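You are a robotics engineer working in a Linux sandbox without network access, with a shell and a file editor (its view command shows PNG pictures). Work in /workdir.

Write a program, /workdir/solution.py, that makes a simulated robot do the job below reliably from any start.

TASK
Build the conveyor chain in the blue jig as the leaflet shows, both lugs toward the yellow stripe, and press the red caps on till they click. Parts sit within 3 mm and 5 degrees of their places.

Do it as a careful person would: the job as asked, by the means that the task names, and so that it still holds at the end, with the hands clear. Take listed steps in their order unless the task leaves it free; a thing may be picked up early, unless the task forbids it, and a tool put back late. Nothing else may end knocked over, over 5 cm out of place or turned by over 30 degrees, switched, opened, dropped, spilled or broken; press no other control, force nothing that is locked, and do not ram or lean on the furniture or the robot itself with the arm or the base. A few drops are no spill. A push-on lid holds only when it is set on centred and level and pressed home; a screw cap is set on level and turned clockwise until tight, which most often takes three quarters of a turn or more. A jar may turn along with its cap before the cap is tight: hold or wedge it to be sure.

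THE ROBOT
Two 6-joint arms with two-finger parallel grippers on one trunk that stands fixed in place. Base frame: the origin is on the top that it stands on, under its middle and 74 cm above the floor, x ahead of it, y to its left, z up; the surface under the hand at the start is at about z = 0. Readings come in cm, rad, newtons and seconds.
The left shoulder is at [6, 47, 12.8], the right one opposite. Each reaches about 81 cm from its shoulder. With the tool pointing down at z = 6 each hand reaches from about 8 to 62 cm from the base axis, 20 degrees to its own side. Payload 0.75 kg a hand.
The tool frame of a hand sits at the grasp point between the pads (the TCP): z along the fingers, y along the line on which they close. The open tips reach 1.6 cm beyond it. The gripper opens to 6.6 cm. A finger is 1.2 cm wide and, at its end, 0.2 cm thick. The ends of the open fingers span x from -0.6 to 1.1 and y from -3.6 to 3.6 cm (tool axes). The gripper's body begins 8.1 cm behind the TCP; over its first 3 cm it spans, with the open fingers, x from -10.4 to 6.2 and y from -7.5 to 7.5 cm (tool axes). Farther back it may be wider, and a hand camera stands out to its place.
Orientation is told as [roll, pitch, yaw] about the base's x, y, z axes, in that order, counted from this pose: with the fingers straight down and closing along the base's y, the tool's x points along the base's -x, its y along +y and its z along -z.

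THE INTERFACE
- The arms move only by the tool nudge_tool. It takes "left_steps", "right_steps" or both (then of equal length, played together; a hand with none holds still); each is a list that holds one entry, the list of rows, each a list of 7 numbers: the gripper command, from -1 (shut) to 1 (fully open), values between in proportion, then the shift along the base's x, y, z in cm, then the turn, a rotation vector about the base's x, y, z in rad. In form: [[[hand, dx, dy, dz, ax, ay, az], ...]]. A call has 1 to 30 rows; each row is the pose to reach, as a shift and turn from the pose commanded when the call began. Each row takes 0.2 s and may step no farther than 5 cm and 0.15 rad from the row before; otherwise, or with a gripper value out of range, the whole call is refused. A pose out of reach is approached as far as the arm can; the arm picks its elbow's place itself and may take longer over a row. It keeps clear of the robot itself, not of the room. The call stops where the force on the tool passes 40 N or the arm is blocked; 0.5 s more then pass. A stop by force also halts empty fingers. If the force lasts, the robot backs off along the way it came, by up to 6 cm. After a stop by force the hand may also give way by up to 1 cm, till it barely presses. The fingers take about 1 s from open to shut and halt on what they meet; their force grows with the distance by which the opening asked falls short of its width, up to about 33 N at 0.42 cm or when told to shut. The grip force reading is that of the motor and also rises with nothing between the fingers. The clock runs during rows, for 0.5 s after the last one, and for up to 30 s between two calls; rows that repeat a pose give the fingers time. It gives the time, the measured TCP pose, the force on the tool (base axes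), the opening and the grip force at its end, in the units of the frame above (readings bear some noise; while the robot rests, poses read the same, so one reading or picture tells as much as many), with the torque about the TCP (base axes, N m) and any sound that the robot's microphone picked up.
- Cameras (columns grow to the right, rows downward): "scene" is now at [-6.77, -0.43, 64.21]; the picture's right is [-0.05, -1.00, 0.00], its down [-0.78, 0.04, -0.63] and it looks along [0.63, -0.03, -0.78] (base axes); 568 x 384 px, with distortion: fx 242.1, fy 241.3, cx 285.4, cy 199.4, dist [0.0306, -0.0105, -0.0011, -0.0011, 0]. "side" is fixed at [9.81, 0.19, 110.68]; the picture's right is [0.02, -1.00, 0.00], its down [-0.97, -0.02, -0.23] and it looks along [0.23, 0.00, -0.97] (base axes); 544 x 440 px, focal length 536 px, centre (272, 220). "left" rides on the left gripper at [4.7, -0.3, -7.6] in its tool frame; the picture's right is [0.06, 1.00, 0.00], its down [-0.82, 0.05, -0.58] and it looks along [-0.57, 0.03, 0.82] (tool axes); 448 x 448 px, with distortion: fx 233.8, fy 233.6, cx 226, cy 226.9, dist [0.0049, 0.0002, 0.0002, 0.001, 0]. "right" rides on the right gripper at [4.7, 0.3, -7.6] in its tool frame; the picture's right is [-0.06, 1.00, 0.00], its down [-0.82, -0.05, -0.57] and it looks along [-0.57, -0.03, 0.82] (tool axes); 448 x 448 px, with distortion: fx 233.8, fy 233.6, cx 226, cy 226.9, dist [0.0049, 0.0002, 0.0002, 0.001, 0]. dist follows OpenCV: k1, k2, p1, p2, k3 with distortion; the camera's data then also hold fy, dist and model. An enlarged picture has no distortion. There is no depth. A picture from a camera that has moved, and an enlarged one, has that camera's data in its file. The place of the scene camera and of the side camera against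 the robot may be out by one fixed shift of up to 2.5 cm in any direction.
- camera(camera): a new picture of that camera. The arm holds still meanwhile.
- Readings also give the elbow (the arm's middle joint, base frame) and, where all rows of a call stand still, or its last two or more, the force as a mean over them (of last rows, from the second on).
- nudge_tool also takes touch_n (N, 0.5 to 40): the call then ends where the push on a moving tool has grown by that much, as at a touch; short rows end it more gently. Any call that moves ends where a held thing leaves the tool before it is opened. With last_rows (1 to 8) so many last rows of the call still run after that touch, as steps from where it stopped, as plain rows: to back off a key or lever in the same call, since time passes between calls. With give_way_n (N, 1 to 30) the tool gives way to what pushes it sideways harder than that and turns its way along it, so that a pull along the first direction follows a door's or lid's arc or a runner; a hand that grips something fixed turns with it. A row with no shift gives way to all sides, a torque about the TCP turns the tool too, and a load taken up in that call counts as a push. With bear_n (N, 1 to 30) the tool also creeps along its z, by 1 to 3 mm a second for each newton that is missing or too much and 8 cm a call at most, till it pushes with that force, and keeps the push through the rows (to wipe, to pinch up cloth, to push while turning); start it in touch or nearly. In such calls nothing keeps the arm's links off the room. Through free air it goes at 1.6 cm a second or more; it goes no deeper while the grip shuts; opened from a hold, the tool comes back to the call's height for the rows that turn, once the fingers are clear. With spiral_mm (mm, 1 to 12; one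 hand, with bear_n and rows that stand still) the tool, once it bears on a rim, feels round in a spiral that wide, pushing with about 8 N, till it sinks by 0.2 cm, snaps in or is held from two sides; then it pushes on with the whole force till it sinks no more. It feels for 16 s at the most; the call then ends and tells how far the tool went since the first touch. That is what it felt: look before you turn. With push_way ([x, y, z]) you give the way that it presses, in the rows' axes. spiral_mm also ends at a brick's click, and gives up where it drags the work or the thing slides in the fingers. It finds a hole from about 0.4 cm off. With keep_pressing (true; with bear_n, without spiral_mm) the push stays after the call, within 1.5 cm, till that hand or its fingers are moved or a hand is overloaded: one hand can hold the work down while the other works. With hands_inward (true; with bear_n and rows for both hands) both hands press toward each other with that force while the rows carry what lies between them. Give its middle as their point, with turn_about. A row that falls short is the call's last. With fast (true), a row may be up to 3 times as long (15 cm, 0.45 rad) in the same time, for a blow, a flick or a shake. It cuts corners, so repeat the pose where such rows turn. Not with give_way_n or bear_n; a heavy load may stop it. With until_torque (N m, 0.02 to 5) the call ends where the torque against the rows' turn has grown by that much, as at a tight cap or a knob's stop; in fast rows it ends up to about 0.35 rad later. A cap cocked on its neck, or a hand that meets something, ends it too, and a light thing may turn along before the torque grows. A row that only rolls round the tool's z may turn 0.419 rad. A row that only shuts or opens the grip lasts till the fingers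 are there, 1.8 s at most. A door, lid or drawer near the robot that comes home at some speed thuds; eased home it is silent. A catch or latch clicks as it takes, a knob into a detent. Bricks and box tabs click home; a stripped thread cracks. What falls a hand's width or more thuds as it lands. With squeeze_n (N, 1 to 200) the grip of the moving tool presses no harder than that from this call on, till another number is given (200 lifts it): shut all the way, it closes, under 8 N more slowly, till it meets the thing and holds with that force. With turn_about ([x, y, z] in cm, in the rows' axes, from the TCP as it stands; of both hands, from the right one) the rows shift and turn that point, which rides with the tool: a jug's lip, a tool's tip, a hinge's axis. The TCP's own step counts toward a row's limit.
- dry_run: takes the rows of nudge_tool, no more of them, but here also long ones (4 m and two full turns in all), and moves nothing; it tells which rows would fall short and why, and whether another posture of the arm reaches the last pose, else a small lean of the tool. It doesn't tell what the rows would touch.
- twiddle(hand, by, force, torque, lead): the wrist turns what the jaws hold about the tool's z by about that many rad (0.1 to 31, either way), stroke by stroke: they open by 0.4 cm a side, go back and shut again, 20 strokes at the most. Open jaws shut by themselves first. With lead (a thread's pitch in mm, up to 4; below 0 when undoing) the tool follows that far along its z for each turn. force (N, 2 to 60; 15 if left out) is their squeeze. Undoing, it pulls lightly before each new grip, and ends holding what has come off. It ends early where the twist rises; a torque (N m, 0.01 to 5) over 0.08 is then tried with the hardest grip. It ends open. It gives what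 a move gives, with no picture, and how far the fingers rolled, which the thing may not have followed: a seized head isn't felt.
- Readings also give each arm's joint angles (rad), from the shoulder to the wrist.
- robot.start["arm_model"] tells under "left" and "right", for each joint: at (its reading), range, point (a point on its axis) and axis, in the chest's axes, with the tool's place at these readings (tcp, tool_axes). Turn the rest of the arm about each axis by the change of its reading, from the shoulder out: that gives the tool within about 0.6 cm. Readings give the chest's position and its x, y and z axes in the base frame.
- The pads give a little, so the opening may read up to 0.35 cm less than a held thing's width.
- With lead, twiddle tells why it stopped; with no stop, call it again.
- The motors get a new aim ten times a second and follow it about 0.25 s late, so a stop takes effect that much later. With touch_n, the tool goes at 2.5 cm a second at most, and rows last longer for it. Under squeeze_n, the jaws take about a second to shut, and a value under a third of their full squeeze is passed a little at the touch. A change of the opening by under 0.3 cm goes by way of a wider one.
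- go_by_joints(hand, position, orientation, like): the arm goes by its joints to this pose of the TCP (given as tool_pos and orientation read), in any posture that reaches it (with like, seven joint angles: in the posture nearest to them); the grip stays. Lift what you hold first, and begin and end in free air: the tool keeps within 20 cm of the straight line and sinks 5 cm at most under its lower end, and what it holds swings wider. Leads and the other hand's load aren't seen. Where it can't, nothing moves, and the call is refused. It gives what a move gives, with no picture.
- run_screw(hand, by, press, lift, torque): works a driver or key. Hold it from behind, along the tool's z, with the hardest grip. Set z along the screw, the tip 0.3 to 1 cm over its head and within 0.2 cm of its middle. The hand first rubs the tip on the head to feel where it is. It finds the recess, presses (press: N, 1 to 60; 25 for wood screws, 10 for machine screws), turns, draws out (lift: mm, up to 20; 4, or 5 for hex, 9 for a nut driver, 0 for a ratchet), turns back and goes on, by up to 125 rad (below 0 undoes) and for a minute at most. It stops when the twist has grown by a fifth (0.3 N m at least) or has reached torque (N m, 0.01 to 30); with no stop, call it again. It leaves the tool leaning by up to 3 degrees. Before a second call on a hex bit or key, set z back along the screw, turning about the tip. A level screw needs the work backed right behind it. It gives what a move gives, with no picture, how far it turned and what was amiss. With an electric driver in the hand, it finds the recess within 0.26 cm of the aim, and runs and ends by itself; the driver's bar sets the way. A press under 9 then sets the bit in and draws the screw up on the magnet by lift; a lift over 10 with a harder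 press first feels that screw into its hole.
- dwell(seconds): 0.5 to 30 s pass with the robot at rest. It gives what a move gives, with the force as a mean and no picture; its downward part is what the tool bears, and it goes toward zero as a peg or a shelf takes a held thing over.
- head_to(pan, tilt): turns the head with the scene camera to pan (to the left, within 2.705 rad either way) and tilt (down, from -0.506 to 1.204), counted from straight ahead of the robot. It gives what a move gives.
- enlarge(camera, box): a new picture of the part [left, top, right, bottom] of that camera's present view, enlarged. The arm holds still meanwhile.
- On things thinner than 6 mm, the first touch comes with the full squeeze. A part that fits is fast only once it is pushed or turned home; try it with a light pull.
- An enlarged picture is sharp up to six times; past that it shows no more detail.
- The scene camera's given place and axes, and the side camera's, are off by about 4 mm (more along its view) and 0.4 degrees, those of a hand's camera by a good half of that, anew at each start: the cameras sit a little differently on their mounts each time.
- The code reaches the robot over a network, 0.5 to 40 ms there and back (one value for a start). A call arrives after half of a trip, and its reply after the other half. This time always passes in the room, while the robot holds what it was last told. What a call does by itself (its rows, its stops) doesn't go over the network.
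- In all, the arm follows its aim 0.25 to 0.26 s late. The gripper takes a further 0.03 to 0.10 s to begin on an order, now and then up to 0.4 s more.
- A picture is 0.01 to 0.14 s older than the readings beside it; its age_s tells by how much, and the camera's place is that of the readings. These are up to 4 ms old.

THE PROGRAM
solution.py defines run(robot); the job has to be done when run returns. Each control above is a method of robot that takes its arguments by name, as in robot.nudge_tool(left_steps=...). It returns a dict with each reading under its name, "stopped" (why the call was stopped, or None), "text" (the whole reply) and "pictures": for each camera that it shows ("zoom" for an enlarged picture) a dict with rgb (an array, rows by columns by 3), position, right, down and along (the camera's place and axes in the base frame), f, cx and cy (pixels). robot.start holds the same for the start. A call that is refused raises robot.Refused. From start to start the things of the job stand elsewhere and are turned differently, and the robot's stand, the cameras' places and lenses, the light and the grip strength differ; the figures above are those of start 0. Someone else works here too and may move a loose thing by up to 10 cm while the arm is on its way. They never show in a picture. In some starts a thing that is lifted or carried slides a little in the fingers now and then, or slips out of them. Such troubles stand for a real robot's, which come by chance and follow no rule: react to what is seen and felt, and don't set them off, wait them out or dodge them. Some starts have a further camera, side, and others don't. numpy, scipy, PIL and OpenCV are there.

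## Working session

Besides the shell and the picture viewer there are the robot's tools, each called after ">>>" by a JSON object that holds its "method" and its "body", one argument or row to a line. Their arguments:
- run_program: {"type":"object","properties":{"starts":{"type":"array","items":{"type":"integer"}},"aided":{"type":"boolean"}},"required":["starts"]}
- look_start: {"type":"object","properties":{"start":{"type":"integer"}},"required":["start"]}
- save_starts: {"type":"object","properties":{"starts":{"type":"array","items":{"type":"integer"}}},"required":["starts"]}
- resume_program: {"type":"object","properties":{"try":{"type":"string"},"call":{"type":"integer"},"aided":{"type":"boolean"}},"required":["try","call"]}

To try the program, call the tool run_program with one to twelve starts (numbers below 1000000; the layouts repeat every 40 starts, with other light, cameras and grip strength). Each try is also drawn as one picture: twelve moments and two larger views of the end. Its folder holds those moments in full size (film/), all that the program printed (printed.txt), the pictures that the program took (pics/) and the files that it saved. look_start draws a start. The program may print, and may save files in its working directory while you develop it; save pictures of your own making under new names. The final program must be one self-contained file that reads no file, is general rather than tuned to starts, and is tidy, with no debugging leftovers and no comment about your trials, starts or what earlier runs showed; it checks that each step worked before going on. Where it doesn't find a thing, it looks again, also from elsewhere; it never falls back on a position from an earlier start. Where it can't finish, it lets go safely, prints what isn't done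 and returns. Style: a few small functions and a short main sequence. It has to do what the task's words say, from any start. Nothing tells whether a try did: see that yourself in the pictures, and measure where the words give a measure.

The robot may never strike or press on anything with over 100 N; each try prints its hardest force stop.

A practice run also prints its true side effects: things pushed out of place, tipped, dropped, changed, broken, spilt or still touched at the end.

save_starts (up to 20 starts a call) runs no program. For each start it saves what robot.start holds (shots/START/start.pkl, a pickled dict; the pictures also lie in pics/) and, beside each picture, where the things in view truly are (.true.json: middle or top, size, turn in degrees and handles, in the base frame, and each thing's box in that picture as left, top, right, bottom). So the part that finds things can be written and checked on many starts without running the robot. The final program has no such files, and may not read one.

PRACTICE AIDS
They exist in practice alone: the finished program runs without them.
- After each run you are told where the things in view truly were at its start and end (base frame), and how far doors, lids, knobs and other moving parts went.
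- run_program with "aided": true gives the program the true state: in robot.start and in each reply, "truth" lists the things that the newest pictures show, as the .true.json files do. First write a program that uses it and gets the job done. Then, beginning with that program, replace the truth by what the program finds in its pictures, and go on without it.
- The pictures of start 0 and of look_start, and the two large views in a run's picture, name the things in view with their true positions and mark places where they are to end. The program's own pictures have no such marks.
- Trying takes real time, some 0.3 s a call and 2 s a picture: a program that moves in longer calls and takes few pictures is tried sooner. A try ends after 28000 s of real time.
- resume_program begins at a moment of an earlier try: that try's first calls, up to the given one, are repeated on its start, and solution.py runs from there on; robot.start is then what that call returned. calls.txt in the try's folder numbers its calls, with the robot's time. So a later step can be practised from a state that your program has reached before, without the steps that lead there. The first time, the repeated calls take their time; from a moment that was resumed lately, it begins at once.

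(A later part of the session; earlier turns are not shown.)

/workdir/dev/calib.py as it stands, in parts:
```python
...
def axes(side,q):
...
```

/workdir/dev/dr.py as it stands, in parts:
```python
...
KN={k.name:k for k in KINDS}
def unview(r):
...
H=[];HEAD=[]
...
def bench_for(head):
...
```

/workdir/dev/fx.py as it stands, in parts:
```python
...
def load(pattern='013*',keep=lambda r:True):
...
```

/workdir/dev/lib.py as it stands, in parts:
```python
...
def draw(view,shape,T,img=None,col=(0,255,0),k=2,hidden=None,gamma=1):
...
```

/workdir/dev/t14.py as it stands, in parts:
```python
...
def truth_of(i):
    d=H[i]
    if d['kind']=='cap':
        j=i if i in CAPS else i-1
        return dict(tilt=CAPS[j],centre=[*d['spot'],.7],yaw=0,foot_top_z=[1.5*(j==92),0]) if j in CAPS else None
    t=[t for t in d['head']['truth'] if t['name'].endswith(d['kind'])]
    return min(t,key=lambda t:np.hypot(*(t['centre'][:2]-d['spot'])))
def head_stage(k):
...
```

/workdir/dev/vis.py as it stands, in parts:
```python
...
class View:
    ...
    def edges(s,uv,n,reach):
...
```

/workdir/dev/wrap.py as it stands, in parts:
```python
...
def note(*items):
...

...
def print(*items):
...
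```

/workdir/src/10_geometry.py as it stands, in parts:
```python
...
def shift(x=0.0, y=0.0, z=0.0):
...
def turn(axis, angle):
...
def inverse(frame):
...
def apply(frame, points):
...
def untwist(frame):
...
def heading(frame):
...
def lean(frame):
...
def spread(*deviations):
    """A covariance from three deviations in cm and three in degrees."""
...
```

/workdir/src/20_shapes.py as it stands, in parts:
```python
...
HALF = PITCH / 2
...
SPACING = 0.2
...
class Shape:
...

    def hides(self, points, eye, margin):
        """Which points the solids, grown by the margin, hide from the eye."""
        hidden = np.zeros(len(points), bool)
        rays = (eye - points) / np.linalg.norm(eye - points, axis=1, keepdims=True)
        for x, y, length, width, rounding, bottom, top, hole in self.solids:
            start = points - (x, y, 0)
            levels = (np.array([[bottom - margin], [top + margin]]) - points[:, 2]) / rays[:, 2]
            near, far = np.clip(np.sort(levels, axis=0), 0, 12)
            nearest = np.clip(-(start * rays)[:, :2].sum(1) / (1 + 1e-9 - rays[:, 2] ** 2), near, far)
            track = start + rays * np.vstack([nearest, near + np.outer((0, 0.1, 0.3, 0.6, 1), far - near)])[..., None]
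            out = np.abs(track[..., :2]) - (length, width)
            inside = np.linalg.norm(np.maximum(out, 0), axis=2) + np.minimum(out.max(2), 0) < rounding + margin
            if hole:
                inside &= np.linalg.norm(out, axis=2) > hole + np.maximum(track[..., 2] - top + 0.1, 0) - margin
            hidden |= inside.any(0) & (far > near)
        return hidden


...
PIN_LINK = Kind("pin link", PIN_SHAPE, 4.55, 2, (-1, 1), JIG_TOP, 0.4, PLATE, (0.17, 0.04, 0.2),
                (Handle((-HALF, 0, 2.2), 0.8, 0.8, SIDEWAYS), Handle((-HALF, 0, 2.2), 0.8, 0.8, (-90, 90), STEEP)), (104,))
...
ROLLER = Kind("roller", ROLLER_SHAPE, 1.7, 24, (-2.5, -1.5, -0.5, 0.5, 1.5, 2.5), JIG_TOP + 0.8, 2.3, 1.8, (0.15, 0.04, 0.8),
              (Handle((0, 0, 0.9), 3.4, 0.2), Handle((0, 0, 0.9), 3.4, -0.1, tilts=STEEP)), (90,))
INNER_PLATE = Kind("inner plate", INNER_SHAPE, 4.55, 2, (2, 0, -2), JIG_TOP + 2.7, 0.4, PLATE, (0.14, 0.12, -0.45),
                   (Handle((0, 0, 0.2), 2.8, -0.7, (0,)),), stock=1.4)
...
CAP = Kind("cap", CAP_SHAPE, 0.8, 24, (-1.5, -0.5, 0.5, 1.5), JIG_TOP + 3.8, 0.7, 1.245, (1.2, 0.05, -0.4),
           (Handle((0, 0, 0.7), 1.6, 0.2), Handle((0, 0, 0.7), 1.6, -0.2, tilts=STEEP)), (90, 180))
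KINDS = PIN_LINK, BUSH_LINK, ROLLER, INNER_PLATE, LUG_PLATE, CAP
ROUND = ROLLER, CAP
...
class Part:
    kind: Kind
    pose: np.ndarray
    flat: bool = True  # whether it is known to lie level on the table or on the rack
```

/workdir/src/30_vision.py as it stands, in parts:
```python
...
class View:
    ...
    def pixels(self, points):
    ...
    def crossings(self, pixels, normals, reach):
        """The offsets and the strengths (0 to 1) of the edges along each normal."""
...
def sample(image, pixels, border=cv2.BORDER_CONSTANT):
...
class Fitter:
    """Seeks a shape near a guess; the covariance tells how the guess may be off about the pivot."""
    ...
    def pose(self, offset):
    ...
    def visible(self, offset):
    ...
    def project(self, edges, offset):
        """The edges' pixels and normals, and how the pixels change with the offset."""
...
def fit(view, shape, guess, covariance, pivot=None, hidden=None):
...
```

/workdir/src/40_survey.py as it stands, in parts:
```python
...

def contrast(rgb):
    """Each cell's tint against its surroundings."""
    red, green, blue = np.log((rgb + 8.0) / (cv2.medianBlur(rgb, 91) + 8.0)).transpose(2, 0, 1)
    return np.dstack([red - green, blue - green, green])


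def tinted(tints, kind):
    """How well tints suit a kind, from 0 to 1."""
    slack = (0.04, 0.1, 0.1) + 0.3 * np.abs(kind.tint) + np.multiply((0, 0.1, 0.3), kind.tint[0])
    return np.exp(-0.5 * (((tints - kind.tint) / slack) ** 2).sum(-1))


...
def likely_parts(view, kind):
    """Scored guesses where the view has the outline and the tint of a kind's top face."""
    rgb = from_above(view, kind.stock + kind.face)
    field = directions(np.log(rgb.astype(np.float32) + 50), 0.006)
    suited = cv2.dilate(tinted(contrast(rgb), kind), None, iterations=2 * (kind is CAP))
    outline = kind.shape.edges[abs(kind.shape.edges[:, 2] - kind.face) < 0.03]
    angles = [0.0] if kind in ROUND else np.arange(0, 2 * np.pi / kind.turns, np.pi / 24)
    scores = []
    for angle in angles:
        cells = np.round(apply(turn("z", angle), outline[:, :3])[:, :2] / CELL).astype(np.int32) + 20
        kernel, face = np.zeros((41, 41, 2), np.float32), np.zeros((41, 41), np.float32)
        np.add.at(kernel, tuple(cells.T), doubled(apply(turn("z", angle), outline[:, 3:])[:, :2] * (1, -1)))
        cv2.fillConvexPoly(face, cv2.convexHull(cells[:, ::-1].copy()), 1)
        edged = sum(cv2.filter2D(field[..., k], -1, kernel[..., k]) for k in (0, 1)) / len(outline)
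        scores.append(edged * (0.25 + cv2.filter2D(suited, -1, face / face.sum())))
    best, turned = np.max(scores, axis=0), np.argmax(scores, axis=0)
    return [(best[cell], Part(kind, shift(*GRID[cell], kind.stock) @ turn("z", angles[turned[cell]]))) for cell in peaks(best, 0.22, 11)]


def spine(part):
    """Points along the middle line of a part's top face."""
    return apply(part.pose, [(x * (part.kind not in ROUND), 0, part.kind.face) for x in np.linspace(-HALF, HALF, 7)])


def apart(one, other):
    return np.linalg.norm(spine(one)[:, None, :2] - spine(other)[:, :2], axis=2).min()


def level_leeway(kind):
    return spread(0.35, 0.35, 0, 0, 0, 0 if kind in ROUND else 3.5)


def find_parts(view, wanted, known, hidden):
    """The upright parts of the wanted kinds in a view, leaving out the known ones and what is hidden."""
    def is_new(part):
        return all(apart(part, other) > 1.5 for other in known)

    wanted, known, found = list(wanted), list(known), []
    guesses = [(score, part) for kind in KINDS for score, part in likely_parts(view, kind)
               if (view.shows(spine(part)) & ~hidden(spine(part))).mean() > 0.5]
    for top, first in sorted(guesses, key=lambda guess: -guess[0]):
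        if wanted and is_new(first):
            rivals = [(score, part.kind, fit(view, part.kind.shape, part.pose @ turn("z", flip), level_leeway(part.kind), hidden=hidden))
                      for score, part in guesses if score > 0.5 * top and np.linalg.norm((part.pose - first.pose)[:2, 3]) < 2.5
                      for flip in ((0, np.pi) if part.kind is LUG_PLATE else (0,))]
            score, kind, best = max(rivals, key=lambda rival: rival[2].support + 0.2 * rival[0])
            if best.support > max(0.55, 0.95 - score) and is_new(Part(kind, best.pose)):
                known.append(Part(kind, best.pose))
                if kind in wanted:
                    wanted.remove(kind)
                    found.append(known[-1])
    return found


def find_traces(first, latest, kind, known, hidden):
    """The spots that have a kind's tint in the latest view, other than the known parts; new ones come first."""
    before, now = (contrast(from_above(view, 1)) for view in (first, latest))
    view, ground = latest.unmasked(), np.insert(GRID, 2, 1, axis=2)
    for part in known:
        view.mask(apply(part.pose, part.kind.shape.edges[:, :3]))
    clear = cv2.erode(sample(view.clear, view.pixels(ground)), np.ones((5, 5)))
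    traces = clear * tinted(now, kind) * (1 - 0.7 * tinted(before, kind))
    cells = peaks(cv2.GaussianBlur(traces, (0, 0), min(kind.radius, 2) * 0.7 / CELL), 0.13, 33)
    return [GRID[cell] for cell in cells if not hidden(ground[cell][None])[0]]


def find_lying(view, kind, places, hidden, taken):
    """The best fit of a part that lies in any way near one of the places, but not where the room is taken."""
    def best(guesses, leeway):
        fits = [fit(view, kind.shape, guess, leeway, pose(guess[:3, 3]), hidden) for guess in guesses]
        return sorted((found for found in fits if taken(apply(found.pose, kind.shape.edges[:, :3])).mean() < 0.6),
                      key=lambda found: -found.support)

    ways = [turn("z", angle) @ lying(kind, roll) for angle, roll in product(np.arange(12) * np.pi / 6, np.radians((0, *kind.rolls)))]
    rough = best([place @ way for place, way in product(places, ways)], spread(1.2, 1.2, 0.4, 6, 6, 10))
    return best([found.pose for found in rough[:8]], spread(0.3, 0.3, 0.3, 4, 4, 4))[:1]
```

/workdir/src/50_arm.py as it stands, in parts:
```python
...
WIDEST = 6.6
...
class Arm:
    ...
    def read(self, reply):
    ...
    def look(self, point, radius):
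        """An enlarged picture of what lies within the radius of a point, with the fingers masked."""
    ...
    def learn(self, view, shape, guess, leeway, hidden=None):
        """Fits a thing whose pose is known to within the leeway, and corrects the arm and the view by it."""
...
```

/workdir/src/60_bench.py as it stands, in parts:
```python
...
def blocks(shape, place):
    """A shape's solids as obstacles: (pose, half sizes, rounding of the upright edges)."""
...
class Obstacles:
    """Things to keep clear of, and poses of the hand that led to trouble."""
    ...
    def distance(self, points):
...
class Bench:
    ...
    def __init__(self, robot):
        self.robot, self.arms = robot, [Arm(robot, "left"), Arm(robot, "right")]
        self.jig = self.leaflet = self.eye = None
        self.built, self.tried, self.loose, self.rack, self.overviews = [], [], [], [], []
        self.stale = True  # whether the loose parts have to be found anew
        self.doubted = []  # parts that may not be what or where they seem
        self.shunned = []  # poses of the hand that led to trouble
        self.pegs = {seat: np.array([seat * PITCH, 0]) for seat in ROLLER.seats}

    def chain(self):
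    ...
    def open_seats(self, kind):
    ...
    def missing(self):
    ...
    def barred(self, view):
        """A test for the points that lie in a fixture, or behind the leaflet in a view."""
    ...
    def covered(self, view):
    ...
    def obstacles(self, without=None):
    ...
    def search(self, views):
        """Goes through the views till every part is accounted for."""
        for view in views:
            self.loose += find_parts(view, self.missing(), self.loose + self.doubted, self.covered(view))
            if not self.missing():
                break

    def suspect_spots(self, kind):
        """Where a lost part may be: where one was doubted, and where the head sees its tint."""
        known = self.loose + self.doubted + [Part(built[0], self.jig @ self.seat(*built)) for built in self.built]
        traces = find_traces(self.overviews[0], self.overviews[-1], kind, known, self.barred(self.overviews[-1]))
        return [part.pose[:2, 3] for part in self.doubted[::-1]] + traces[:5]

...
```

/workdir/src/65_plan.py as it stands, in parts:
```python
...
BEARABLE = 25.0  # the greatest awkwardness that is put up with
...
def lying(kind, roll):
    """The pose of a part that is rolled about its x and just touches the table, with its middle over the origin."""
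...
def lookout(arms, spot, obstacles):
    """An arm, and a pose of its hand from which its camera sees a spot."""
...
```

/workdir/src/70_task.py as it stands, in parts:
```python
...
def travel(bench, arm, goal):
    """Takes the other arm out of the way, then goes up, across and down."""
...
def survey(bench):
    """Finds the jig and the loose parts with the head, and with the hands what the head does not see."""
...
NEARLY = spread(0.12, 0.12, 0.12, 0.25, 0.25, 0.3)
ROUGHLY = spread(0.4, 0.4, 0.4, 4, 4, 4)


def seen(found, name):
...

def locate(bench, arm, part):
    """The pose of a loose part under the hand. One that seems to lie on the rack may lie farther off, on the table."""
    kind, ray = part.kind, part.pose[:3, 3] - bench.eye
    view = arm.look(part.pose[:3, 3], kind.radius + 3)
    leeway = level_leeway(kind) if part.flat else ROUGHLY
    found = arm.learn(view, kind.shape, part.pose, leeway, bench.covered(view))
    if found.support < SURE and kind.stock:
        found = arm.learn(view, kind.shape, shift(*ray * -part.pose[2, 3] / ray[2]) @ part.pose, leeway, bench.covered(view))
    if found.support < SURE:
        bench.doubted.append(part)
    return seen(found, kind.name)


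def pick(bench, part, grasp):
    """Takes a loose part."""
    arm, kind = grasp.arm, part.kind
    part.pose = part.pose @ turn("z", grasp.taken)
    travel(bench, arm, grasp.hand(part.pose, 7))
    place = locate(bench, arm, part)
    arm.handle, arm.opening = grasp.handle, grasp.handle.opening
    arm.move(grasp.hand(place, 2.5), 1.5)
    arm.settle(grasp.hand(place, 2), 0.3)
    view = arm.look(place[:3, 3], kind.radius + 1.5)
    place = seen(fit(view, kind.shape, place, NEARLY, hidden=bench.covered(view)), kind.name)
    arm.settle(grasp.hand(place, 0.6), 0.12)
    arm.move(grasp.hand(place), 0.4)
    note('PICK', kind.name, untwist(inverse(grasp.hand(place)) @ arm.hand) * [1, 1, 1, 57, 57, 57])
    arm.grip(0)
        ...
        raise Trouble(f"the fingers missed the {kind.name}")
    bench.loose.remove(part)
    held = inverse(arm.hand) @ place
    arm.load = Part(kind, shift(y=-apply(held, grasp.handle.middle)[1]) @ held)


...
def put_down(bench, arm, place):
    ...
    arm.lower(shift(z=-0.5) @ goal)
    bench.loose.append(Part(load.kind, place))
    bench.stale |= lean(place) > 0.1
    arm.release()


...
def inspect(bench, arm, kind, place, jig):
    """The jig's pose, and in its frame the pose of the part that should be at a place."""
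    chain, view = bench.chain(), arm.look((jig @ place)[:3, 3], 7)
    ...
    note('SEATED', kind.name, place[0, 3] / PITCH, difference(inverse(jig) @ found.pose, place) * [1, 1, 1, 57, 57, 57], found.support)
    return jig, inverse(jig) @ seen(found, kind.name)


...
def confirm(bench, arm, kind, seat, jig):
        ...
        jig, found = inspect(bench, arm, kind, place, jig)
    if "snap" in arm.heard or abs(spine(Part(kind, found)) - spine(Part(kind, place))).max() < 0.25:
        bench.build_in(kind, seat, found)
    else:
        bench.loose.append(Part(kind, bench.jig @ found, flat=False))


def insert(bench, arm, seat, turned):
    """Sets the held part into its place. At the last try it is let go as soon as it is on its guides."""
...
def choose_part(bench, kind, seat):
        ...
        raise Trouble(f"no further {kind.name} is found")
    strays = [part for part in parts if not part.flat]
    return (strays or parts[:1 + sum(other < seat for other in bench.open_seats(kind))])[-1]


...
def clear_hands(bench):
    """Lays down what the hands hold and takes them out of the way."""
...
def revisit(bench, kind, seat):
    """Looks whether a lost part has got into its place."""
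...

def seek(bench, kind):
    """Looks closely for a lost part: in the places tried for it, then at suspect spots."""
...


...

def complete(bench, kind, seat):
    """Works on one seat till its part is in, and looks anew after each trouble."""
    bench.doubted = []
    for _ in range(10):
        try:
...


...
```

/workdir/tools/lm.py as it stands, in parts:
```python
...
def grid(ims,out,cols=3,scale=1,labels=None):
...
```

View /workdir/view/a.png

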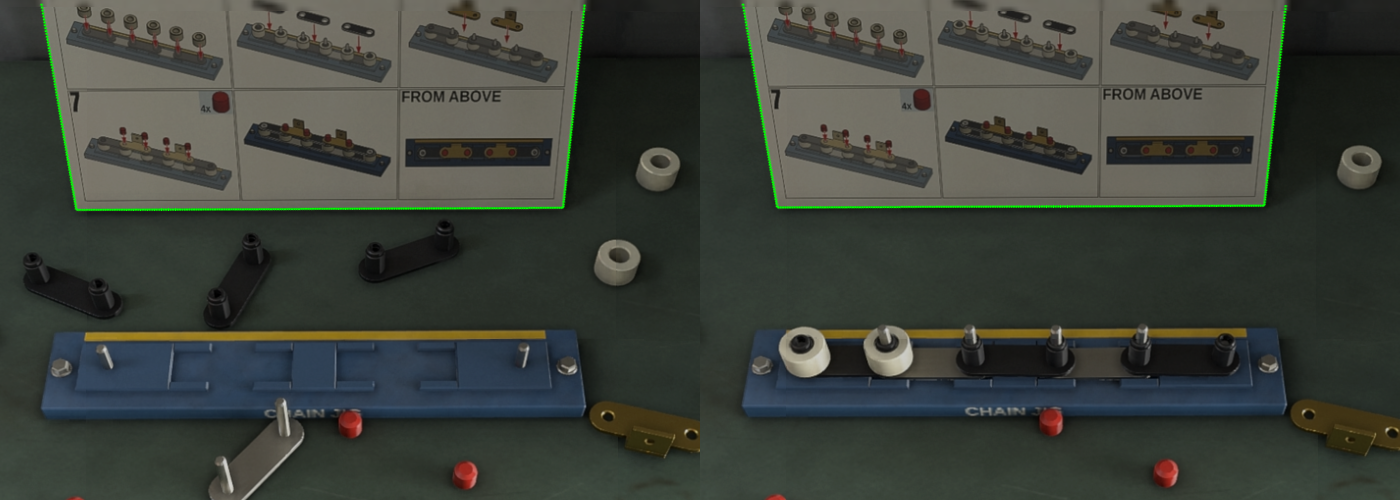

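```bash
cd /workdir && cat > /tmp/e.py <<'E'
import sys,re; sys.path.insert(0,'tools'); from sub import sub
sub('dev/t14.py','''    return min(t,key=lambda t:np.hypot(*(t['centre'][:2]-d['spot'])))''','''    t=min(t,key=lambda t:np.hypot(*(t['centre'][:2]-d['spot'])))
    return t if np.hypot(*(t['centre'][:2]-d['spot']))<3.5 else None''')
sub('src/40_survey.py','''    traces = clear * tinted(now, kind) * (1 - 0.7 * tinted(before, kind))
''','''    news = np.clip(np.linalg.norm([now, now - before], axis=3).min(0) - 0.1, 0, 0.4)
    traces = clear * (news + tinted(now, kind) * (1 - 0.7 * tinted(before, kind)))
''')
sub('src/40_survey.py','"""The spots that have a kind\'s tint in the latest view, other than the known parts; new ones come first."""','"""The spots where the latest view shows something new or a kind\'s tint, other than the known parts."""')
E
python /tmp/e.py; python dev/t14.py | grep -v "rank 0"
cat > dev/t15.py <<'E'
"""hand stage: all hypotheses with their scores"""
exec(open('/workdir/dev/t14.py').read().split("if __name__=='__main__':\n    with")[0])
O=pickle.load(open('/tmp/head.pkl','rb'))
def hyps(i):
    d=H[i]; b=bench_for(d['head']); view=unview(d['view']); kind=KN[d['kind']]; spot=O[i]['spot'] if i in O else d['spot']
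    ray=(b.eye-(*spot,1))/(b.eye[2]-1); levels=[(0,0)]+[(1.4,0)]*(kind is INNER_PLATE)
    if (abs(apply(inverse(b.jig),(*spot,0)))<(25,8,1)).all(): levels+=[(1,-0.35),(1,0.35),(1.9,0)]
    places=[pose((*spot,0)+(z+.5-1)*ray*(1,1,0)+(0,0,z))@turn('y',s) for z,s in levels]; hidden=b.covered(view); out=[]
    for roll in (0,*kind.rolls):
        F=[fit(view,kind.shape,g,spread(1.2,1.2,.3,5,5,10),pose(g[:3,3]),hidden) for g in [p@turn('z',a)@lying(kind,np.radians(roll)) for p in places for a in np.arange(1 if kind in ROUND and roll%180==0 else 12)*np.pi/6]]
        F=[fit(view,kind.shape,f.pose,spread(.3,.3,.3,4,4,4),pose(f.pose[:3,3]),hidden) for f in sorted(F,key=lambda f:-f.support)[:4]]
        out+=[(roll,f.support,len(Fitter(view,kind.shape,f.pose,np.eye(6),hidden=hidden).visible(np.zeros(6))),f.pose) for f in F]
    return out
if __name__=='__main__':
    I=[i for i,d in enumerate(H) if not any(d['head'] is HEAD[k] for k in(4,5))]
    with Pool(2) as p: R=dict(zip(I,p.map(hyps,I,1)))
    pickle.dump(R,open('/tmp/hyps.pkl','wb'))
E
time python dev/t15.py
cat > /tmp/a.py <<'E'
exec(open('/workdir/dev/t14.py').read().split("if __name__=='__main__':\n    with")[0])
R=pickle.load(open('/tmp/hyps.pkl','rb'))
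for k in KINDS:
    s='';ok=[]
    for i,o in R.items():
        if H[i]['kind']!=k.name: continue
        t=truth_of(i); tilt=t['tilt'] if t else 'X'; tilt=0 if tilt==180 and k is ROLLER else tilt
        B=[max((x for x in o if x[0]==r),key=lambda x:x[1]) for r in (0,*k.rolls)]
        if tilt==0 and B[0][1]>.62 and B[0][1]>max([b[1] for b in B[1:]]+[0])+.05: ok.append(B[0][1]); continue
        s+=f" [{i} t{tilt}:"+' '.join(f'{b[1]*100:.0f}/{b[2]}' for b in B)+']'
    print(k.name,k.rolls,len(ok),'clear',s)
E
python /tmp/a.py
```

```text
8 cap tilt 90 foot 0.0 -> ['cap'] rank -1 27.9
14 rol tilt 0 foot 1.5 -> ['rol'] rank -1 43.8
18 cap tilt 90 foot 0.0 -> ['cap'] rank -1 7.3
24 inn tilt 0 foot 1.9 -> ['inn'] rank -1 14.5
58 cap tilt 180 foot 0.0 -> ['cap'] rank -1 71.5
114 cap tilt 180 foot 0.0 -> ['cap'] rank -1 24.8
144 inn tilt 8 foot 1.5 -> ['inn'] rank -1 12.1
168 cap tilt 180 foot 0.0 -> ['cap'] rank -1 10.5
plain and found 50
pin link (104,) 12 clear  [34 t117:50/273 82/282] [35 t117:42/178 83/270] [70 t15:80/311 52/216] [71 t15:88/343 93/150] [122 t104:55/220 77/303] [123 t104:65/179 85/285] [146 t99:53/349 78/291] [147 t99:59/348 89/311]
bush link (108, 180) 13 clear  [4 t0:64/354 68/261 66/195] [12 t0:65/368 42/279 63/188] [13 t0:71/318 44/325 68/198] [28 t0:67/358 35/326 63/190] [29 t0:69/317 41/325 65/199] [32 t118:45/217 78/283 60/191] [33 t118:51/161 79/115 54/188] [60 t0:69/357 40/323 74/197] [76 t0:70/361 46/219 67/191] [82 t0:72/358 57/226 70/199] [86 t108:47/311 83/284 58/199] [87 t108:49/358 76/283 56/188] [108 t0:77/322 44/324 75/192] [109 t0:72/321 50/238 81/194] [110 t0:76/358 45/323 71/196] [117 t0:66/324 60/195 64/195] [136 t0:75/321 66/195 73/195] [142 t0:72/320 66/209 69/195] [156 t0:71/321 58/318 66/183]
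roller (90,) 6 clear  [0 t90:21/210 69/208] [1 t90:30/211 72/152] [14 t0:66/215 73/118] [15 t0:62/213 70/129] [22 tX:22/214 47/209] [23 tX:29/215 51/208] [66 tX:27/213 80/160] [67 tX:33/191 72/123] [84 t0:67/215 65/141] [85 t0:49/210 61/141] [96 t0:74/215 81/209] [97 t0:64/215 68/181] [98 tX:73/35 85/161] [99 tX:49/32 71/30] [124 tX:13/214 77/170] [125 tX:17/208 37/101] [134 tX:29/214 62/195] [135 tX:26/214 63/208] [140 tX:31/215 60/196] [141 tX:23/214 59/208] [148 t90:36/211 75/152] [149 t90:34/204 65/166] [170 tX:27/211 73/199] [171 tX:30/215 75/209]
inner plate () 30 clear  [144 t8:77/285] [145 t8:77/302]
lug plate (-90, 146) 8 clear  [10 t0:77/320 34/326 83/256] [38 t0:76/322 39/318 82/258] [64 t0:80/320 30/310 83/257] [68 t146:56/359 29/285 83/267] [69 t146:57/324 42/318 84/275] [100 t0:78/340 72/249 78/251] [126 t173:76/64 66/161 90/197] [127 t173:83/137 88/193 80/251] [132 t0:76/323 40/313 86/255] [151 t0:73/327 47/326 72/264] [158 t146:63/349 55/284 79/256] [159 t146:47/336 78/253 87/279]
cap (90, 180) 10 clear  [8 t90:79/66 85/72 71/65] [9 t90:61/66 69/74 57/66] [18 t90:56/67 76/70 61/67] [19 t90:61/68 79/74 58/68] [26 tX:40/68 54/78 42/70] [27 tX:38/66 55/90 35/70] [58 t180:70/68 47/78 94/67] [59 t180:78/70 73/63 91/70] [78 t90:56/70 71/74 60/69] [79 t90:56/68 79/72 59/68] [92 t90:58/65 76/70 57/66] [93 t90:53/69 75/75 59/50] [114 t180:73/69 60/77 87/68] [115 t180:69/67 62/78 93/66] [168 t180:70/68 51/79 91/66] [169 t180:76/69 58/75 90/68]
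real	3m57.821s
user	7m21.224s
sys	0m29.495s
```

```bash
cd /workdir && cat > dev/t15.py <<'E'
"""hand stage: all hypotheses with their scores"""
exec(open('/workdir/dev/t14.py').read().split("if __name__=='__main__':\n    with")[0])
O=pickle.load(open('/tmp/head.pkl','rb'))
def hyps(i):
    d=H[i]; b=bench_for(d['head']); view=unview(d['view']); kind=KN[d['kind']]; spot=O[i]['spot'] if i in O else d['spot']
    ray=(b.eye-(*spot,1))/(b.eye[2]-1); levels=[(0,0,.15,1)]+[(1.4,0,.3,5)]*(kind is INNER_PLATE)
    if (abs(apply(inverse(b.jig),(*spot,0)))<(21+kind.radius,4+kind.radius,1)).all(): levels+=[(1,-0.3,.4,7),(1,0.3,.4,7),(1.7,0,.4,7)]
    hidden=b.covered(view); out=[]
    for roll,(z,s,dz,dt) in product((0,*kind.rolls),levels):
        p=pose((*spot,0)+(z+.5-1)*ray*(1,1,0)+(0,0,z))@turn('y',s)
        F=[fit(view,kind.shape,g,spread(1.3,1.3,dz,dt,dt,10),pose(g[:3,3]),hidden) for g in [p@turn('z',a)@lying(kind,np.radians(roll)) for a in np.arange(1 if kind in ROUND and roll%180==0 else 12)*np.pi/6]]
        out+=[(roll,f.support,z,f.pose,f.offset) for f in sorted(F,key=lambda f:-f.support)[:4]]
    return out
if __name__=='__main__':
    I=[i for i,d in enumerate(H) if not any(d['head'] is HEAD[k] for k in(4,5))]
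    with Pool(2) as p: R=dict(zip(I,p.map(hyps,I,1)))
    pickle.dump(R,open('/tmp/hyps.pkl','wb'))
E
time python dev/t15.py
cat > dev/t16.py <<'E'
exec(open('/workdir/dev/t14.py').read().split("if __name__=='__main__':\n    with")[0])
R=pickle.load(open('/tmp/hyps.pkl','rb'))
def silhouette(view,shape,place,grow):
    m=np.zeros(view.clear.shape,np.uint8); a=np.arange(16)*np.pi/8+.01; c=np.c_[np.cos(a),np.sin(a)]
    for x,y,l,w,r,b,t,_ in shape.solids:
        ring=(x,y)+np.sign(c)*(l,w)+c*(r+grow); P=np.vstack([np.insert(ring,2,z,axis=1) for z in(b-grow,t+grow)])
        cv2.fillConvexPoly(m,cv2.convexHull(np.round(view.pixels(apply(place,P))).astype(np.int32)),1)
    return (m&view.clear)>0
def suited(view,kind):
    r,g,b=np.log(cv2.GaussianBlur(view.rgb,(0,0),1.5)+8.).transpose(2,0,1); T=np.dstack([r-g,b-g,g])
    table=np.median(T[(T[...,1]<.1)&(view.clear>0)],axis=0); T=T-table
    like=lambda t,s:np.exp(-.5*(((T-t)/s)**2).sum(2))
    own=like(kind.tint,(.05+.3*kind.tint[0],.15+.2*abs(kind.tint[1]),.7))
    return own/(own+like((0,0,-.1),(.04,.06,.35))+.05)
def right(i,roll,T):
    t=truth_of(i); k=KN[H[i]['kind']]
    if not t: return False
    tilt=np.degrees(lean(T)); tt=t['tilt']; f=(lambda x:min(x,180-x)) if k in(ROLLER,INNER_PLATE) else (lambda x:x)
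    c=apply(T,(k.shape.edges[:,:3].min(0)+k.shape.edges[:,:3].max(0))/2); ok=abs(f(tilt)-f(tt))<16 and np.hypot(*(c[:2]-H[i]['spot']))<(2.5 if k is ROLLER else 1.7)
    return ok and (k in ROUND or abs((np.degrees(heading(T))-t['yaw']+90)%180-90)<12)
def feats(i):
    d=H[i]; b=bench_for(d['head']); view=unview(d['view']); kind=KN[d['kind']]; S=suited(view,kind); out=[]
    j=i+1 if i+1<len(H) and (H[i+1]['spot']==d['spot']).all() else i-1; v2=unview(H[j]['view'])
    for roll,sup,z,T,off in R[i]:
        if sup<.45: continue
        F=Fitter(view,kind.shape,T,np.eye(6),hidden=b.covered(view)); E=F.visible(np.zeros(6))
        if len(E)<20: continue
        uv,n,_=F.project(E,np.zeros(6)); o,e=view.crossings(uv,n,4); s=(e*np.exp(-o**2/2/1.1**2)).max(1)
        cells=len(np.unique(np.round(uv[s>.5]/5),axis=0))*5/view.focal*(inverse(view.camera)@T)[2,3]/(len(kind.shape.edges)*SPACING)
        ins=silhouette(view,kind.shape,T,0); ring=silhouette(view,kind.shape,T,.5)&~silhouette(view,kind.shape,T,.1)
        s2=fit(v2,kind.shape,T,spread(.3,.3,.2,1,1,1),hidden=b.covered(v2)).support
        out.append((right(i,roll,T),sup,cells,S[ins].mean() if ins.any() else 0,S[ring].mean() if ring.any() else 0,s2,roll==0,z==0))
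    return np.array(out,float).reshape(-1,8)
if __name__=='__main__':
    with Pool(2) as p: X=dict(zip(R,p.map(feats,R,1)))
    pickle.dump(X,open('/tmp/feats.pkl','wb'))
E
time python dev/t16.py; cat > /tmp/a.py <<'E'
exec(open('/workdir/dev/t14.py').read().split("if __name__=='__main__':\n    with")[0])
X=pickle.load(open('/tmp/feats.pkl','rb'))
print('no right hyp',[i for i in X if truth_of(i) and not X[i][:,0].any()])
for w in ([1,0,0,0,0,0,0],[1,0,0,0,0,.05,.05],[1,.5,0,0,0,.03,.05],[1,0,.5,-.5,0,.03,.05],[1,0,.5,-1,0,.05,.05],[1,.5,.5,-.5,0,.03,.05],[.5,0,0,0,.5,.05,.03],[.5,0,.5,-.5,.5,.05,.03]):
    bad=[i for i in X if X[i][:,0].any() and not X[i][np.argmax(X[i][:,1:]@w),0]]
    pos=sorted((X[i][X[i][:,0]>0,1:]@w).max() for i in X if X[i][:,0].any()); neg=sorted((X[i][:,1:]@w).max() for i in X if not truth_of(i) and len(X[i]))
    print(w,bad,np.array(pos[:4]),np.array(neg[-4:]))
E
python /tmp/a.py
```

```text
no right hyp []
[1, 0, 0, 0, 0, 0, 0] [8, 14, 15, 81, 127, 145] [0.58 0.61 0.64 0.64] [0.71 0.74 0.76 0.76]
[1, 0, 0, 0, 0, 0.05, 0.05] [8, 14, 81, 127, 145] [0.66 0.68 0.69 0.7 ] [0.71 0.76 0.79 0.81]
[1, 0.5, 0, 0, 0, 0.03, 0.05] [8, 81, 93, 127] [0.82 0.83 0.86 0.86] [0.81 0.84 0.87 0.87]
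[1, 0, 0.5, -0.5, 0, 0.03, 0.05] [81, 93, 127] [0.96 1.   1.   1.01] [0.76 0.78 0.79 0.99]
[1, 0, 0.5, -1, 0, 0.05, 0.05] [81, 93, 127, 146] [0.72 0.86 0.87 0.87] [0.58 0.67 0.72 0.72]
[1, 0.5, 0.5, -0.5, 0, 0.03, 0.05] [81, 93] [1.19 1.21 1.22 1.23] [0.84 0.87 0.87 1.05]
[0.5, 0, 0, 0, 0.5, 0.05, 0.03] [93, 126, 127] [0.61 0.68 0.69 0.69] [0.66 0.67 0.68 0.76]
[0.5, 0, 0.5, -0.5, 0.5, 0.05, 0.03] [93] [0.98 0.99 1.   1.  ] [0.66 0.71 0.76 0.86]
real	3m19.591s
user	6m10.883s
sys	0m24.234s

real	0m31.982s
user	0m58.855s
sys	0m4.187s
```

```bash
cd /workdir && cat > /tmp/e.py <<'E'
import sys,re; sys.path.insert(0,'tools'); from sub import sub
F='src/20_shapes.py'
sub(F,'''    def hides(self, points, eye, margin):''','''    def core(self):
        """Points well inside the solids."""
        return np.array([(x + u * (length + 0.6 * rounding), y + v * (width + 0.6 * rounding), z)
                         for x, y, length, width, rounding, bottom, top, _ in self.solids
                         for u, v, z in product(np.linspace(-1, 1, 3 + int(3 * length)), (-0.9, 0.9), np.linspace(bottom, top, 5)[1:-1])])

    def hides(self, points, eye, margin):''')
sub(F,'''    flat: bool = True  # whether it is known to lie level on the table or on the rack''','''    slack: float = 0.0  # the doubt about its tilt in degrees; none where it is known to stand upright and level

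    def leeway(self, aside=0.35, turned=3.5):
        """How far its pose may be off, in the table's axes."""
        return spread(aside, aside, 0.07 * self.slack, self.slack, self.slack, turned * (self.kind not in ROUND or lean(self.pose) > 0.5))

    def core(self):
        return apply(self.pose, self.kind.shape.core())

    def spine(self):
        """Points along the middle line of its top face."""
        return apply(self.pose, [(x * (self.kind not in ROUND), 0, self.kind.face) for x in np.linspace(-HALF, HALF, 7)])''')
F='src/40_survey.py'
s=open(F).read()
s=s[:s.index('def spine')]+s[s.index('def apart'):s.index('def level_leeway')]+s[s.index('def find_parts'):s.index('def find_lying')]+'''def find_lying(view, kind, places, hidden, possible):
    """The part of a kind that a close view shows lying in any way near one of the places (pose, slack), if any."""
    def merit(found, slack):
        tint = sample(suited, view.pixels(Part(kind, found.pose).core())[None]).mean()
        return found.support + 0.5 * tint - 0.01 * slack - 0.015 * lean(found.pose)

    tints = tints_of(cv2.GaussianBlur(view.rgb, (0, 0), 1.5))
    tints -= np.median(tints[(tints[..., 1] < np.percentile(tints[..., 1], 25) + 0.25) & (view.clear > 0)], axis=0)
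    own, table = tinted(tints, kind.tint, 0.5), tinted(tints, (0, 0, -0.1), 0.3)
    suited, parts = own / (own + table + 0.05), []
    for (place, slack), roll in product(places, (0, *kind.rolls)):
        for angle in np.arange(1 if kind in ROUND and roll != 90 else 12) * np.pi / 6:
            guess = Part(kind, place @ turn("z", angle) @ lying(kind, np.radians(roll)), slack)
            found = fit(view, kind.shape, guess.pose, guess.leeway(1.3, 10), pose(guess.pose[:3, 3]), hidden)
            parts.append((merit(found, slack), Part(kind, found.pose, slack)))
    return next(([part] for score, part in sorted(parts, key=lambda scored: -scored[0]) if score > 0.9 and possible(part)), [])
'''
s=s.replace('''def contrast(rgb):
    """Each cell's tint against its surroundings."""
    red, green, blue = np.log((rgb + 8.0) / (cv2.medianBlur(rgb, 91) + 8.0)).transpose(2, 0, 1)
    return np.dstack([red - green, blue - green, green])


def tinted(tints, kind):
    """How well tints suit a kind, from 0 to 1."""
    slack = (0.04, 0.1, 0.1) + 0.3 * np.abs(kind.tint) + np.multiply((0, 0.1, 0.3), kind.tint[0])
    return np.exp(-0.5 * (((tints - kind.tint) / slack) ** 2).sum(-1))
''','''def tints_of(rgb):
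    red, green, blue = np.log(rgb + 8.0).transpose(2, 0, 1)
    return np.dstack([red - green, blue - green, green])


def contrast(rgb):
    """Each cell's tint against its surroundings."""
    return tints_of(rgb) - tints_of(cv2.medianBlur(rgb, 91))


def tinted(tints, tint, shading=0.1):
    """How well the tints agree with one tint, from 0 to 1."""
    slack = np.add((0.04, 0.1 + 0.1 * tint[0], shading + 0.3 * tint[0]), 0.3 * np.abs(tint))
    return np.exp(-0.5 * (((tints - tint) / slack) ** 2).sum(-1))
''')
s=s.replace('tinted(contrast(rgb), kind)','tinted(contrast(rgb), kind.tint)').replace('tinted(now, kind)','tinted(now, kind.tint)').replace('tinted(before, kind)','tinted(before, kind.tint)')
s=s.replace('level_leeway(part.kind)','part.leeway()').replace('spine(one)','one.spine()').replace('spine(other)','other.spine()').replace('spine(part)','part.spine()')
open(F,'w').write(s)
F='src/60_bench.py'
s=open(F).read()
s=s[:s.index('    def suspect_spots')]+'''    def parts(self):
        return self.loose + [Part(kind, self.jig @ self.seat(kind, seat)) for kind, seat in self.built]

    def traces(self, kind):
        first, latest = self.overviews[0], self.overviews[-1]
        return find_traces(first, latest, kind, self.parts(), self.barred(latest))

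    def has_room(self, part):
        """Whether a part can lie where it seems to: neither in the jig nor in the place of a known part."""
        sunk = Obstacles(blocks(self.chain(), self.jig)).distance(part.core()) < -0.3
        offsets = [(part.core().mean(0) - other.core().mean(0)) * (1, 1, 0.6) for other in self.parts()]
        return sunk.mean() < 0.15 and all(np.linalg.norm(offset) > 1.1 for offset in offsets)

    def identify(self, view, kind, spot):
        """Notes the part if a close view shows it near a spot: on the table or the rack, leaning on the jig or on top of it."""
        levels = [(0, 0)] + [(kind.stock, 0)] * (kind.stock > 0)
        if (abs(apply(inverse(self.jig), (*spot, 0)))[:2] - kind.radius < (21, 4)).all():
            levels += [(1, -0.3), (1, 0.3), (1.7, 0)] + [(3, -0.5), (3, 0.5), (4.4, 0)] * (kind is not PIN_LINK)
        ray = (self.eye - (*spot, 1)) / (self.eye[2] - 1)
        places = [(pose((*spot, 0) + z * ray) @ turn("y", slope), 6 if z else 1.3) for z, slope in levels]
        self.loose += find_lying(view, kind, places, self.covered(view), self.has_room)
'''
s=s.replace('self.loose + self.doubted, self.covered','self.loose, self.covered').replace('''        self.doubted = []  # parts that may not be what or where they seem\n''','')
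open(F,'w').write(s)
F='src/70_task.py'
s=open(F).read()
s=s[:s.index('def locate')]+s[s.index('def pick'):s.index('def seek')]+'''def seek(bench, kind, spots):
    """Looks closely for a lost part: in the places tried for it, then at the spots."""
    for seat in bench.open_seats(kind):
        if (kind, seat) in bench.tried and kind in bench.missing():
            revisit(bench, kind, seat)
    for spot in spots:
        cost, arm, hand = lookout(bench.arms, spot, bench.obstacles())
        if cost < BEARABLE and kind in bench.missing():
            arm.opening = WIDEST
            travel(bench, arm, hand)
            bench.identify(arm.look((*spot, 1), 9), kind, spot)
            note('SPOT', spot, cost, 'none' if kind in bench.missing() else untwist(bench.loose[-1].pose))


def take_stock(bench, kind):
    """Finds all loose parts anew. One of the kind that turns up in a new place may have fallen over."""
    before, again = [part for part in bench.loose if not part.slack], bool(bench.overviews)
    clear_hands(bench)
    survey(bench)
    bench.loose = [next((old for old in before if old.kind is new.kind and np.linalg.norm((new.pose - old.pose)[:2, 3]) < 0.8), new)
                   for new in bench.loose]
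    doubted = [part for part in bench.loose if again and part.kind is kind and part not in before]
    spots = [part.pose[:2, 3] for part in doubted] + bench.traces(kind)[:5]
    bench.loose = [part for part in bench.loose if part not in doubted]
    seek(bench, kind, spots)
    bench.stale = False


'''+s[s.index('def complete'):]
open(F,'w').write(s)
sub(F,"    bench.doubted = []\n","")
sub(F,"ROUGHLY = spread(0.4, 0.4, 0.4, 4, 4, 4)\n","")
sub(F,'''    part.pose = part.pose @ turn("z", grasp.taken)
    travel(bench, arm, grasp.hand(part.pose, 7))
    place = locate(bench, arm, part)
''','''    place = part.pose @ turn("z", grasp.taken)
    travel(bench, arm, grasp.hand(place, 7))
    bench.loose.remove(part)
    view = arm.look(place[:3, 3], kind.radius + 3)
    place = seen(arm.learn(view, kind.shape, place, part.leeway(), bench.covered(view)), kind.name)
''')
sub(F,'''    bench.loose.remove(part)
    held = ''','''    held = ''')
sub(F,'''    bench.loose.append(Part(load.kind, place))
    bench.stale |= lean(place) > 0.1
''','''    if lean(place) < 0.1:
        bench.loose.append(Part(load.kind, place))
    else:
        bench.stale = True
''')
sub(F,'''    return jig, inverse(jig) @ seen(found, kind.name)
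''','''    found = inverse(jig) @ seen(found, kind.name)
    ray = (inverse(jig) @ view.camera - found)[:3, 3]
    return jig, shift(*ray / ray[2] * max(place[2, 3] - found[2, 3], 0) * (kind is not CAP)) @ found
''')
sub(F,'''"""The jig's pose, and in its frame the pose of the part that should be at a place."""''','''"""The jig's pose, and in its frame the pose of the part that should be at a place and cannot be below it."""''')
sub(F,'abs(spine(Part(kind, found)) - spine(Part(kind, place)))','abs(Part(kind, found).spine() - Part(kind, place).spine())')
sub(F,'bench.jig @ found, flat=False)','bench.jig @ found, slack=4)')
sub(F,'if not part.flat]','if part.slack]')
E
python /tmp/e.py; grep -n "flat\b\|doubted\|[^.]spine(" src/*.py | grep -v "def spine" | cut -c1-140
cat > dev/t17.py <<'E'
"""identify() on the drop data"""
exec(open('/workdir/dev/t16.py').read().split("def feats")[0])
O=pickle.load(open('/tmp/head.pkl','rb'))
import builtins
def one(i):
    global sorted
    d=H[i]; b=bench_for(d['head']); view=unview(d['view']); kind=KN[d['kind']]; spot=O[i]['spot'] if i in O else d['spot']; S=[]
    def sorted(x,**k): S[:]=builtins.sorted(x,**k); return S[:]
    b.loose=[Part(KN[n],T) for n,T in O[i]['loose']] if i in O else [Part(KN[n],T) for n,T,f in d['head']['known']]
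    b.identify(view,kind,spot); s,p=next(((s,p) for s,p in S if b.has_room(p)),(0,None))
    return i,s,p is not None and right(i,0,p.pose),p and p.pose
if __name__=='__main__':
  with Pool(2) as p: X=p.map(one,eval(sys.argv[1]) if len(sys.argv)>1 else list(R),1)
  print('wrong',[(i,round(float(s),2)) for i,s,r,T in X if truth_of(i) and not r])
  print('pos',[(i,round(float(s),2)) for i,s,r,T in builtins.sorted(X,key=lambda x:x[1]) if r][:10])
  print('neg',[(i,round(float(s),2)) for i,s,r,T in builtins.sorted(X,key=lambda x:-x[1]) if not truth_of(i)][:8])
  W=[x for x in X if (truth_of(x[0]) and (not x[2] or x[1]<.9)) or (not truth_of(x[0]) and x[1]>.9)][:12]
  if W: grid([draw(unview(H[i]['view']),KN[H[i]['kind']].shape,T,k=1)[50:400,50:400] for i,s,r,T in W],'view/a.png',4,1,[str(x[0]) for x in W])
E
time python dev/t17.py
```

```text
src/20_shapes.py:179:    face: float         # the height of its flat top face
src/70_task.py:280:    doubted = [part for part in bench.loose if again and part.kind is kind and part not in before]
src/70_task.py:281:    spots = [part.pose[:2, 3] for part in doubted] + bench.traces(kind)[:5]
src/70_task.py:282:    bench.loose = [part for part in bench.loose if part not in doubted]
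wrong [(2, 0.59), (3, 0.6), (4, 0.58), (5, 0.79), (6, 0.67), (7, 0.69), (8, 0.0), (9, 0.51), (12, 0.63), (13, 0.55), (14, 0.74), (15, 0.8), (16, 0.59), (17, 0.66), (18, 0.0), (19, 0.2), (20, 0.54), (21, 0.58), (24, 0.6), (28, 0.84), (29, 0.73), (30, 0.81), (31, 0.76), (33, 0.79), (34, 0.76), (35, 0.56), (36, 0.66), (37, 0.63), (40, 0.49), (41, 0.64), (54, 0.76), (55, 0.65), (56, 0.36), (57, 0.65), (58, 0.39), (59, 0.0), (60, 0.81), (61, 0.85), (62, 0.55), (63, 0.61), (68, 0.66), (69, 0.62), (71, 0.6), (72, 0.61), (73, 0.0), (74, 0.58), (75, 0.65), (76, 0.52), (77, 0.78), (78, 0.0), (79, 0.25), (80, 0.72), (82, 0.79), (84, 0.68), (85, 0.61), (92, 0.98), (93, 0.96), (94, 0.8), (95, 0.73), (96, 0.72), (97, 0.52), (102, 0.62), (103, 0.8), (104, 0.75), (105, 0.72), (106, 0.0), (107, 0.0), (108, 0.74), (109, 0.53), (110, 0.76), (111, 0.78), (112, 0.73), (113, 0.7), (114, 0.0), (115, 0.0), (116, 0.83), (117, 0.86), (118, 0.0), (119, 0.0), (120, 0.73), (121, 0.76), (123, 0.72), (126, 0.79), (128, 0.75), (129, 0.75), (130, 0.53), (131, 0.55), (136, 0.53), (137, 0.59), (138, 0.72), (139, 0.7), (142, 0.94), (143, 0.87), (144, 0.63), (145, 0.73), (146, 0.77), (147, 0.76), (152, 0.61), (153, 0.62), (154, 0.6), (155, 0.46), (156, 0.94), (157, 0.76), (159, 0.81), (160, 0.53), (161, 0.6), (162, 0.94), (163, 0.59), (164, 0.92), (165, 0.9), (166, 0.63), (167, 0.51), (168, 0.0), (169, 0.0)]
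pos [(1, 0.38), (0, 0.43), (148, 0.45), (149, 0.66), (70, 0.67), (25, 0.8), (10, 0.8), (90, 0.81), (100, 0.81), (64, 0.81)]
neg [(99, 0.97), (134, 0.91), (67, 0.89), (66, 0.85), (170, 0.79), (171, 0.77), (124, 0.74), (135, 0.69)]Traceback (most recent call last):
  File "/workdir/dev/t17.py", line 18, in <module>
    if W: grid([draw(unview(H[i]['view']),KN[H[i]['kind']].shape,T,k=1)[50:400,50:400] for i,s,r,T in W],'view/a.png',4,1,[str(x[0]) for x in W])
                ~~~~^^^^^^^^^^^^^^^^^^^^^^^^^^^^^^^^^^^^^^^^^^^^^^^^^^^
  File "<string>", line 7, in draw
  File "/workdir/src/30_vision.py", line 89, in __init__
    self.from_pivot = inverse(self.pivot) @ guess
                      ~~~~~~~^^^^^^^^^^^^
  File "/workdir/src/10_geometry.py", line 41, in inverse
    return pose(-frame[:3, :3].T @ frame[:3, 3], frame[:3, :3].T)
                 ~~~~~^^^^^^^^
TypeError: 'NoneType' object is not subscriptable

real	4m40.162s
user	8m41.197s
sys	0m33.829s
```

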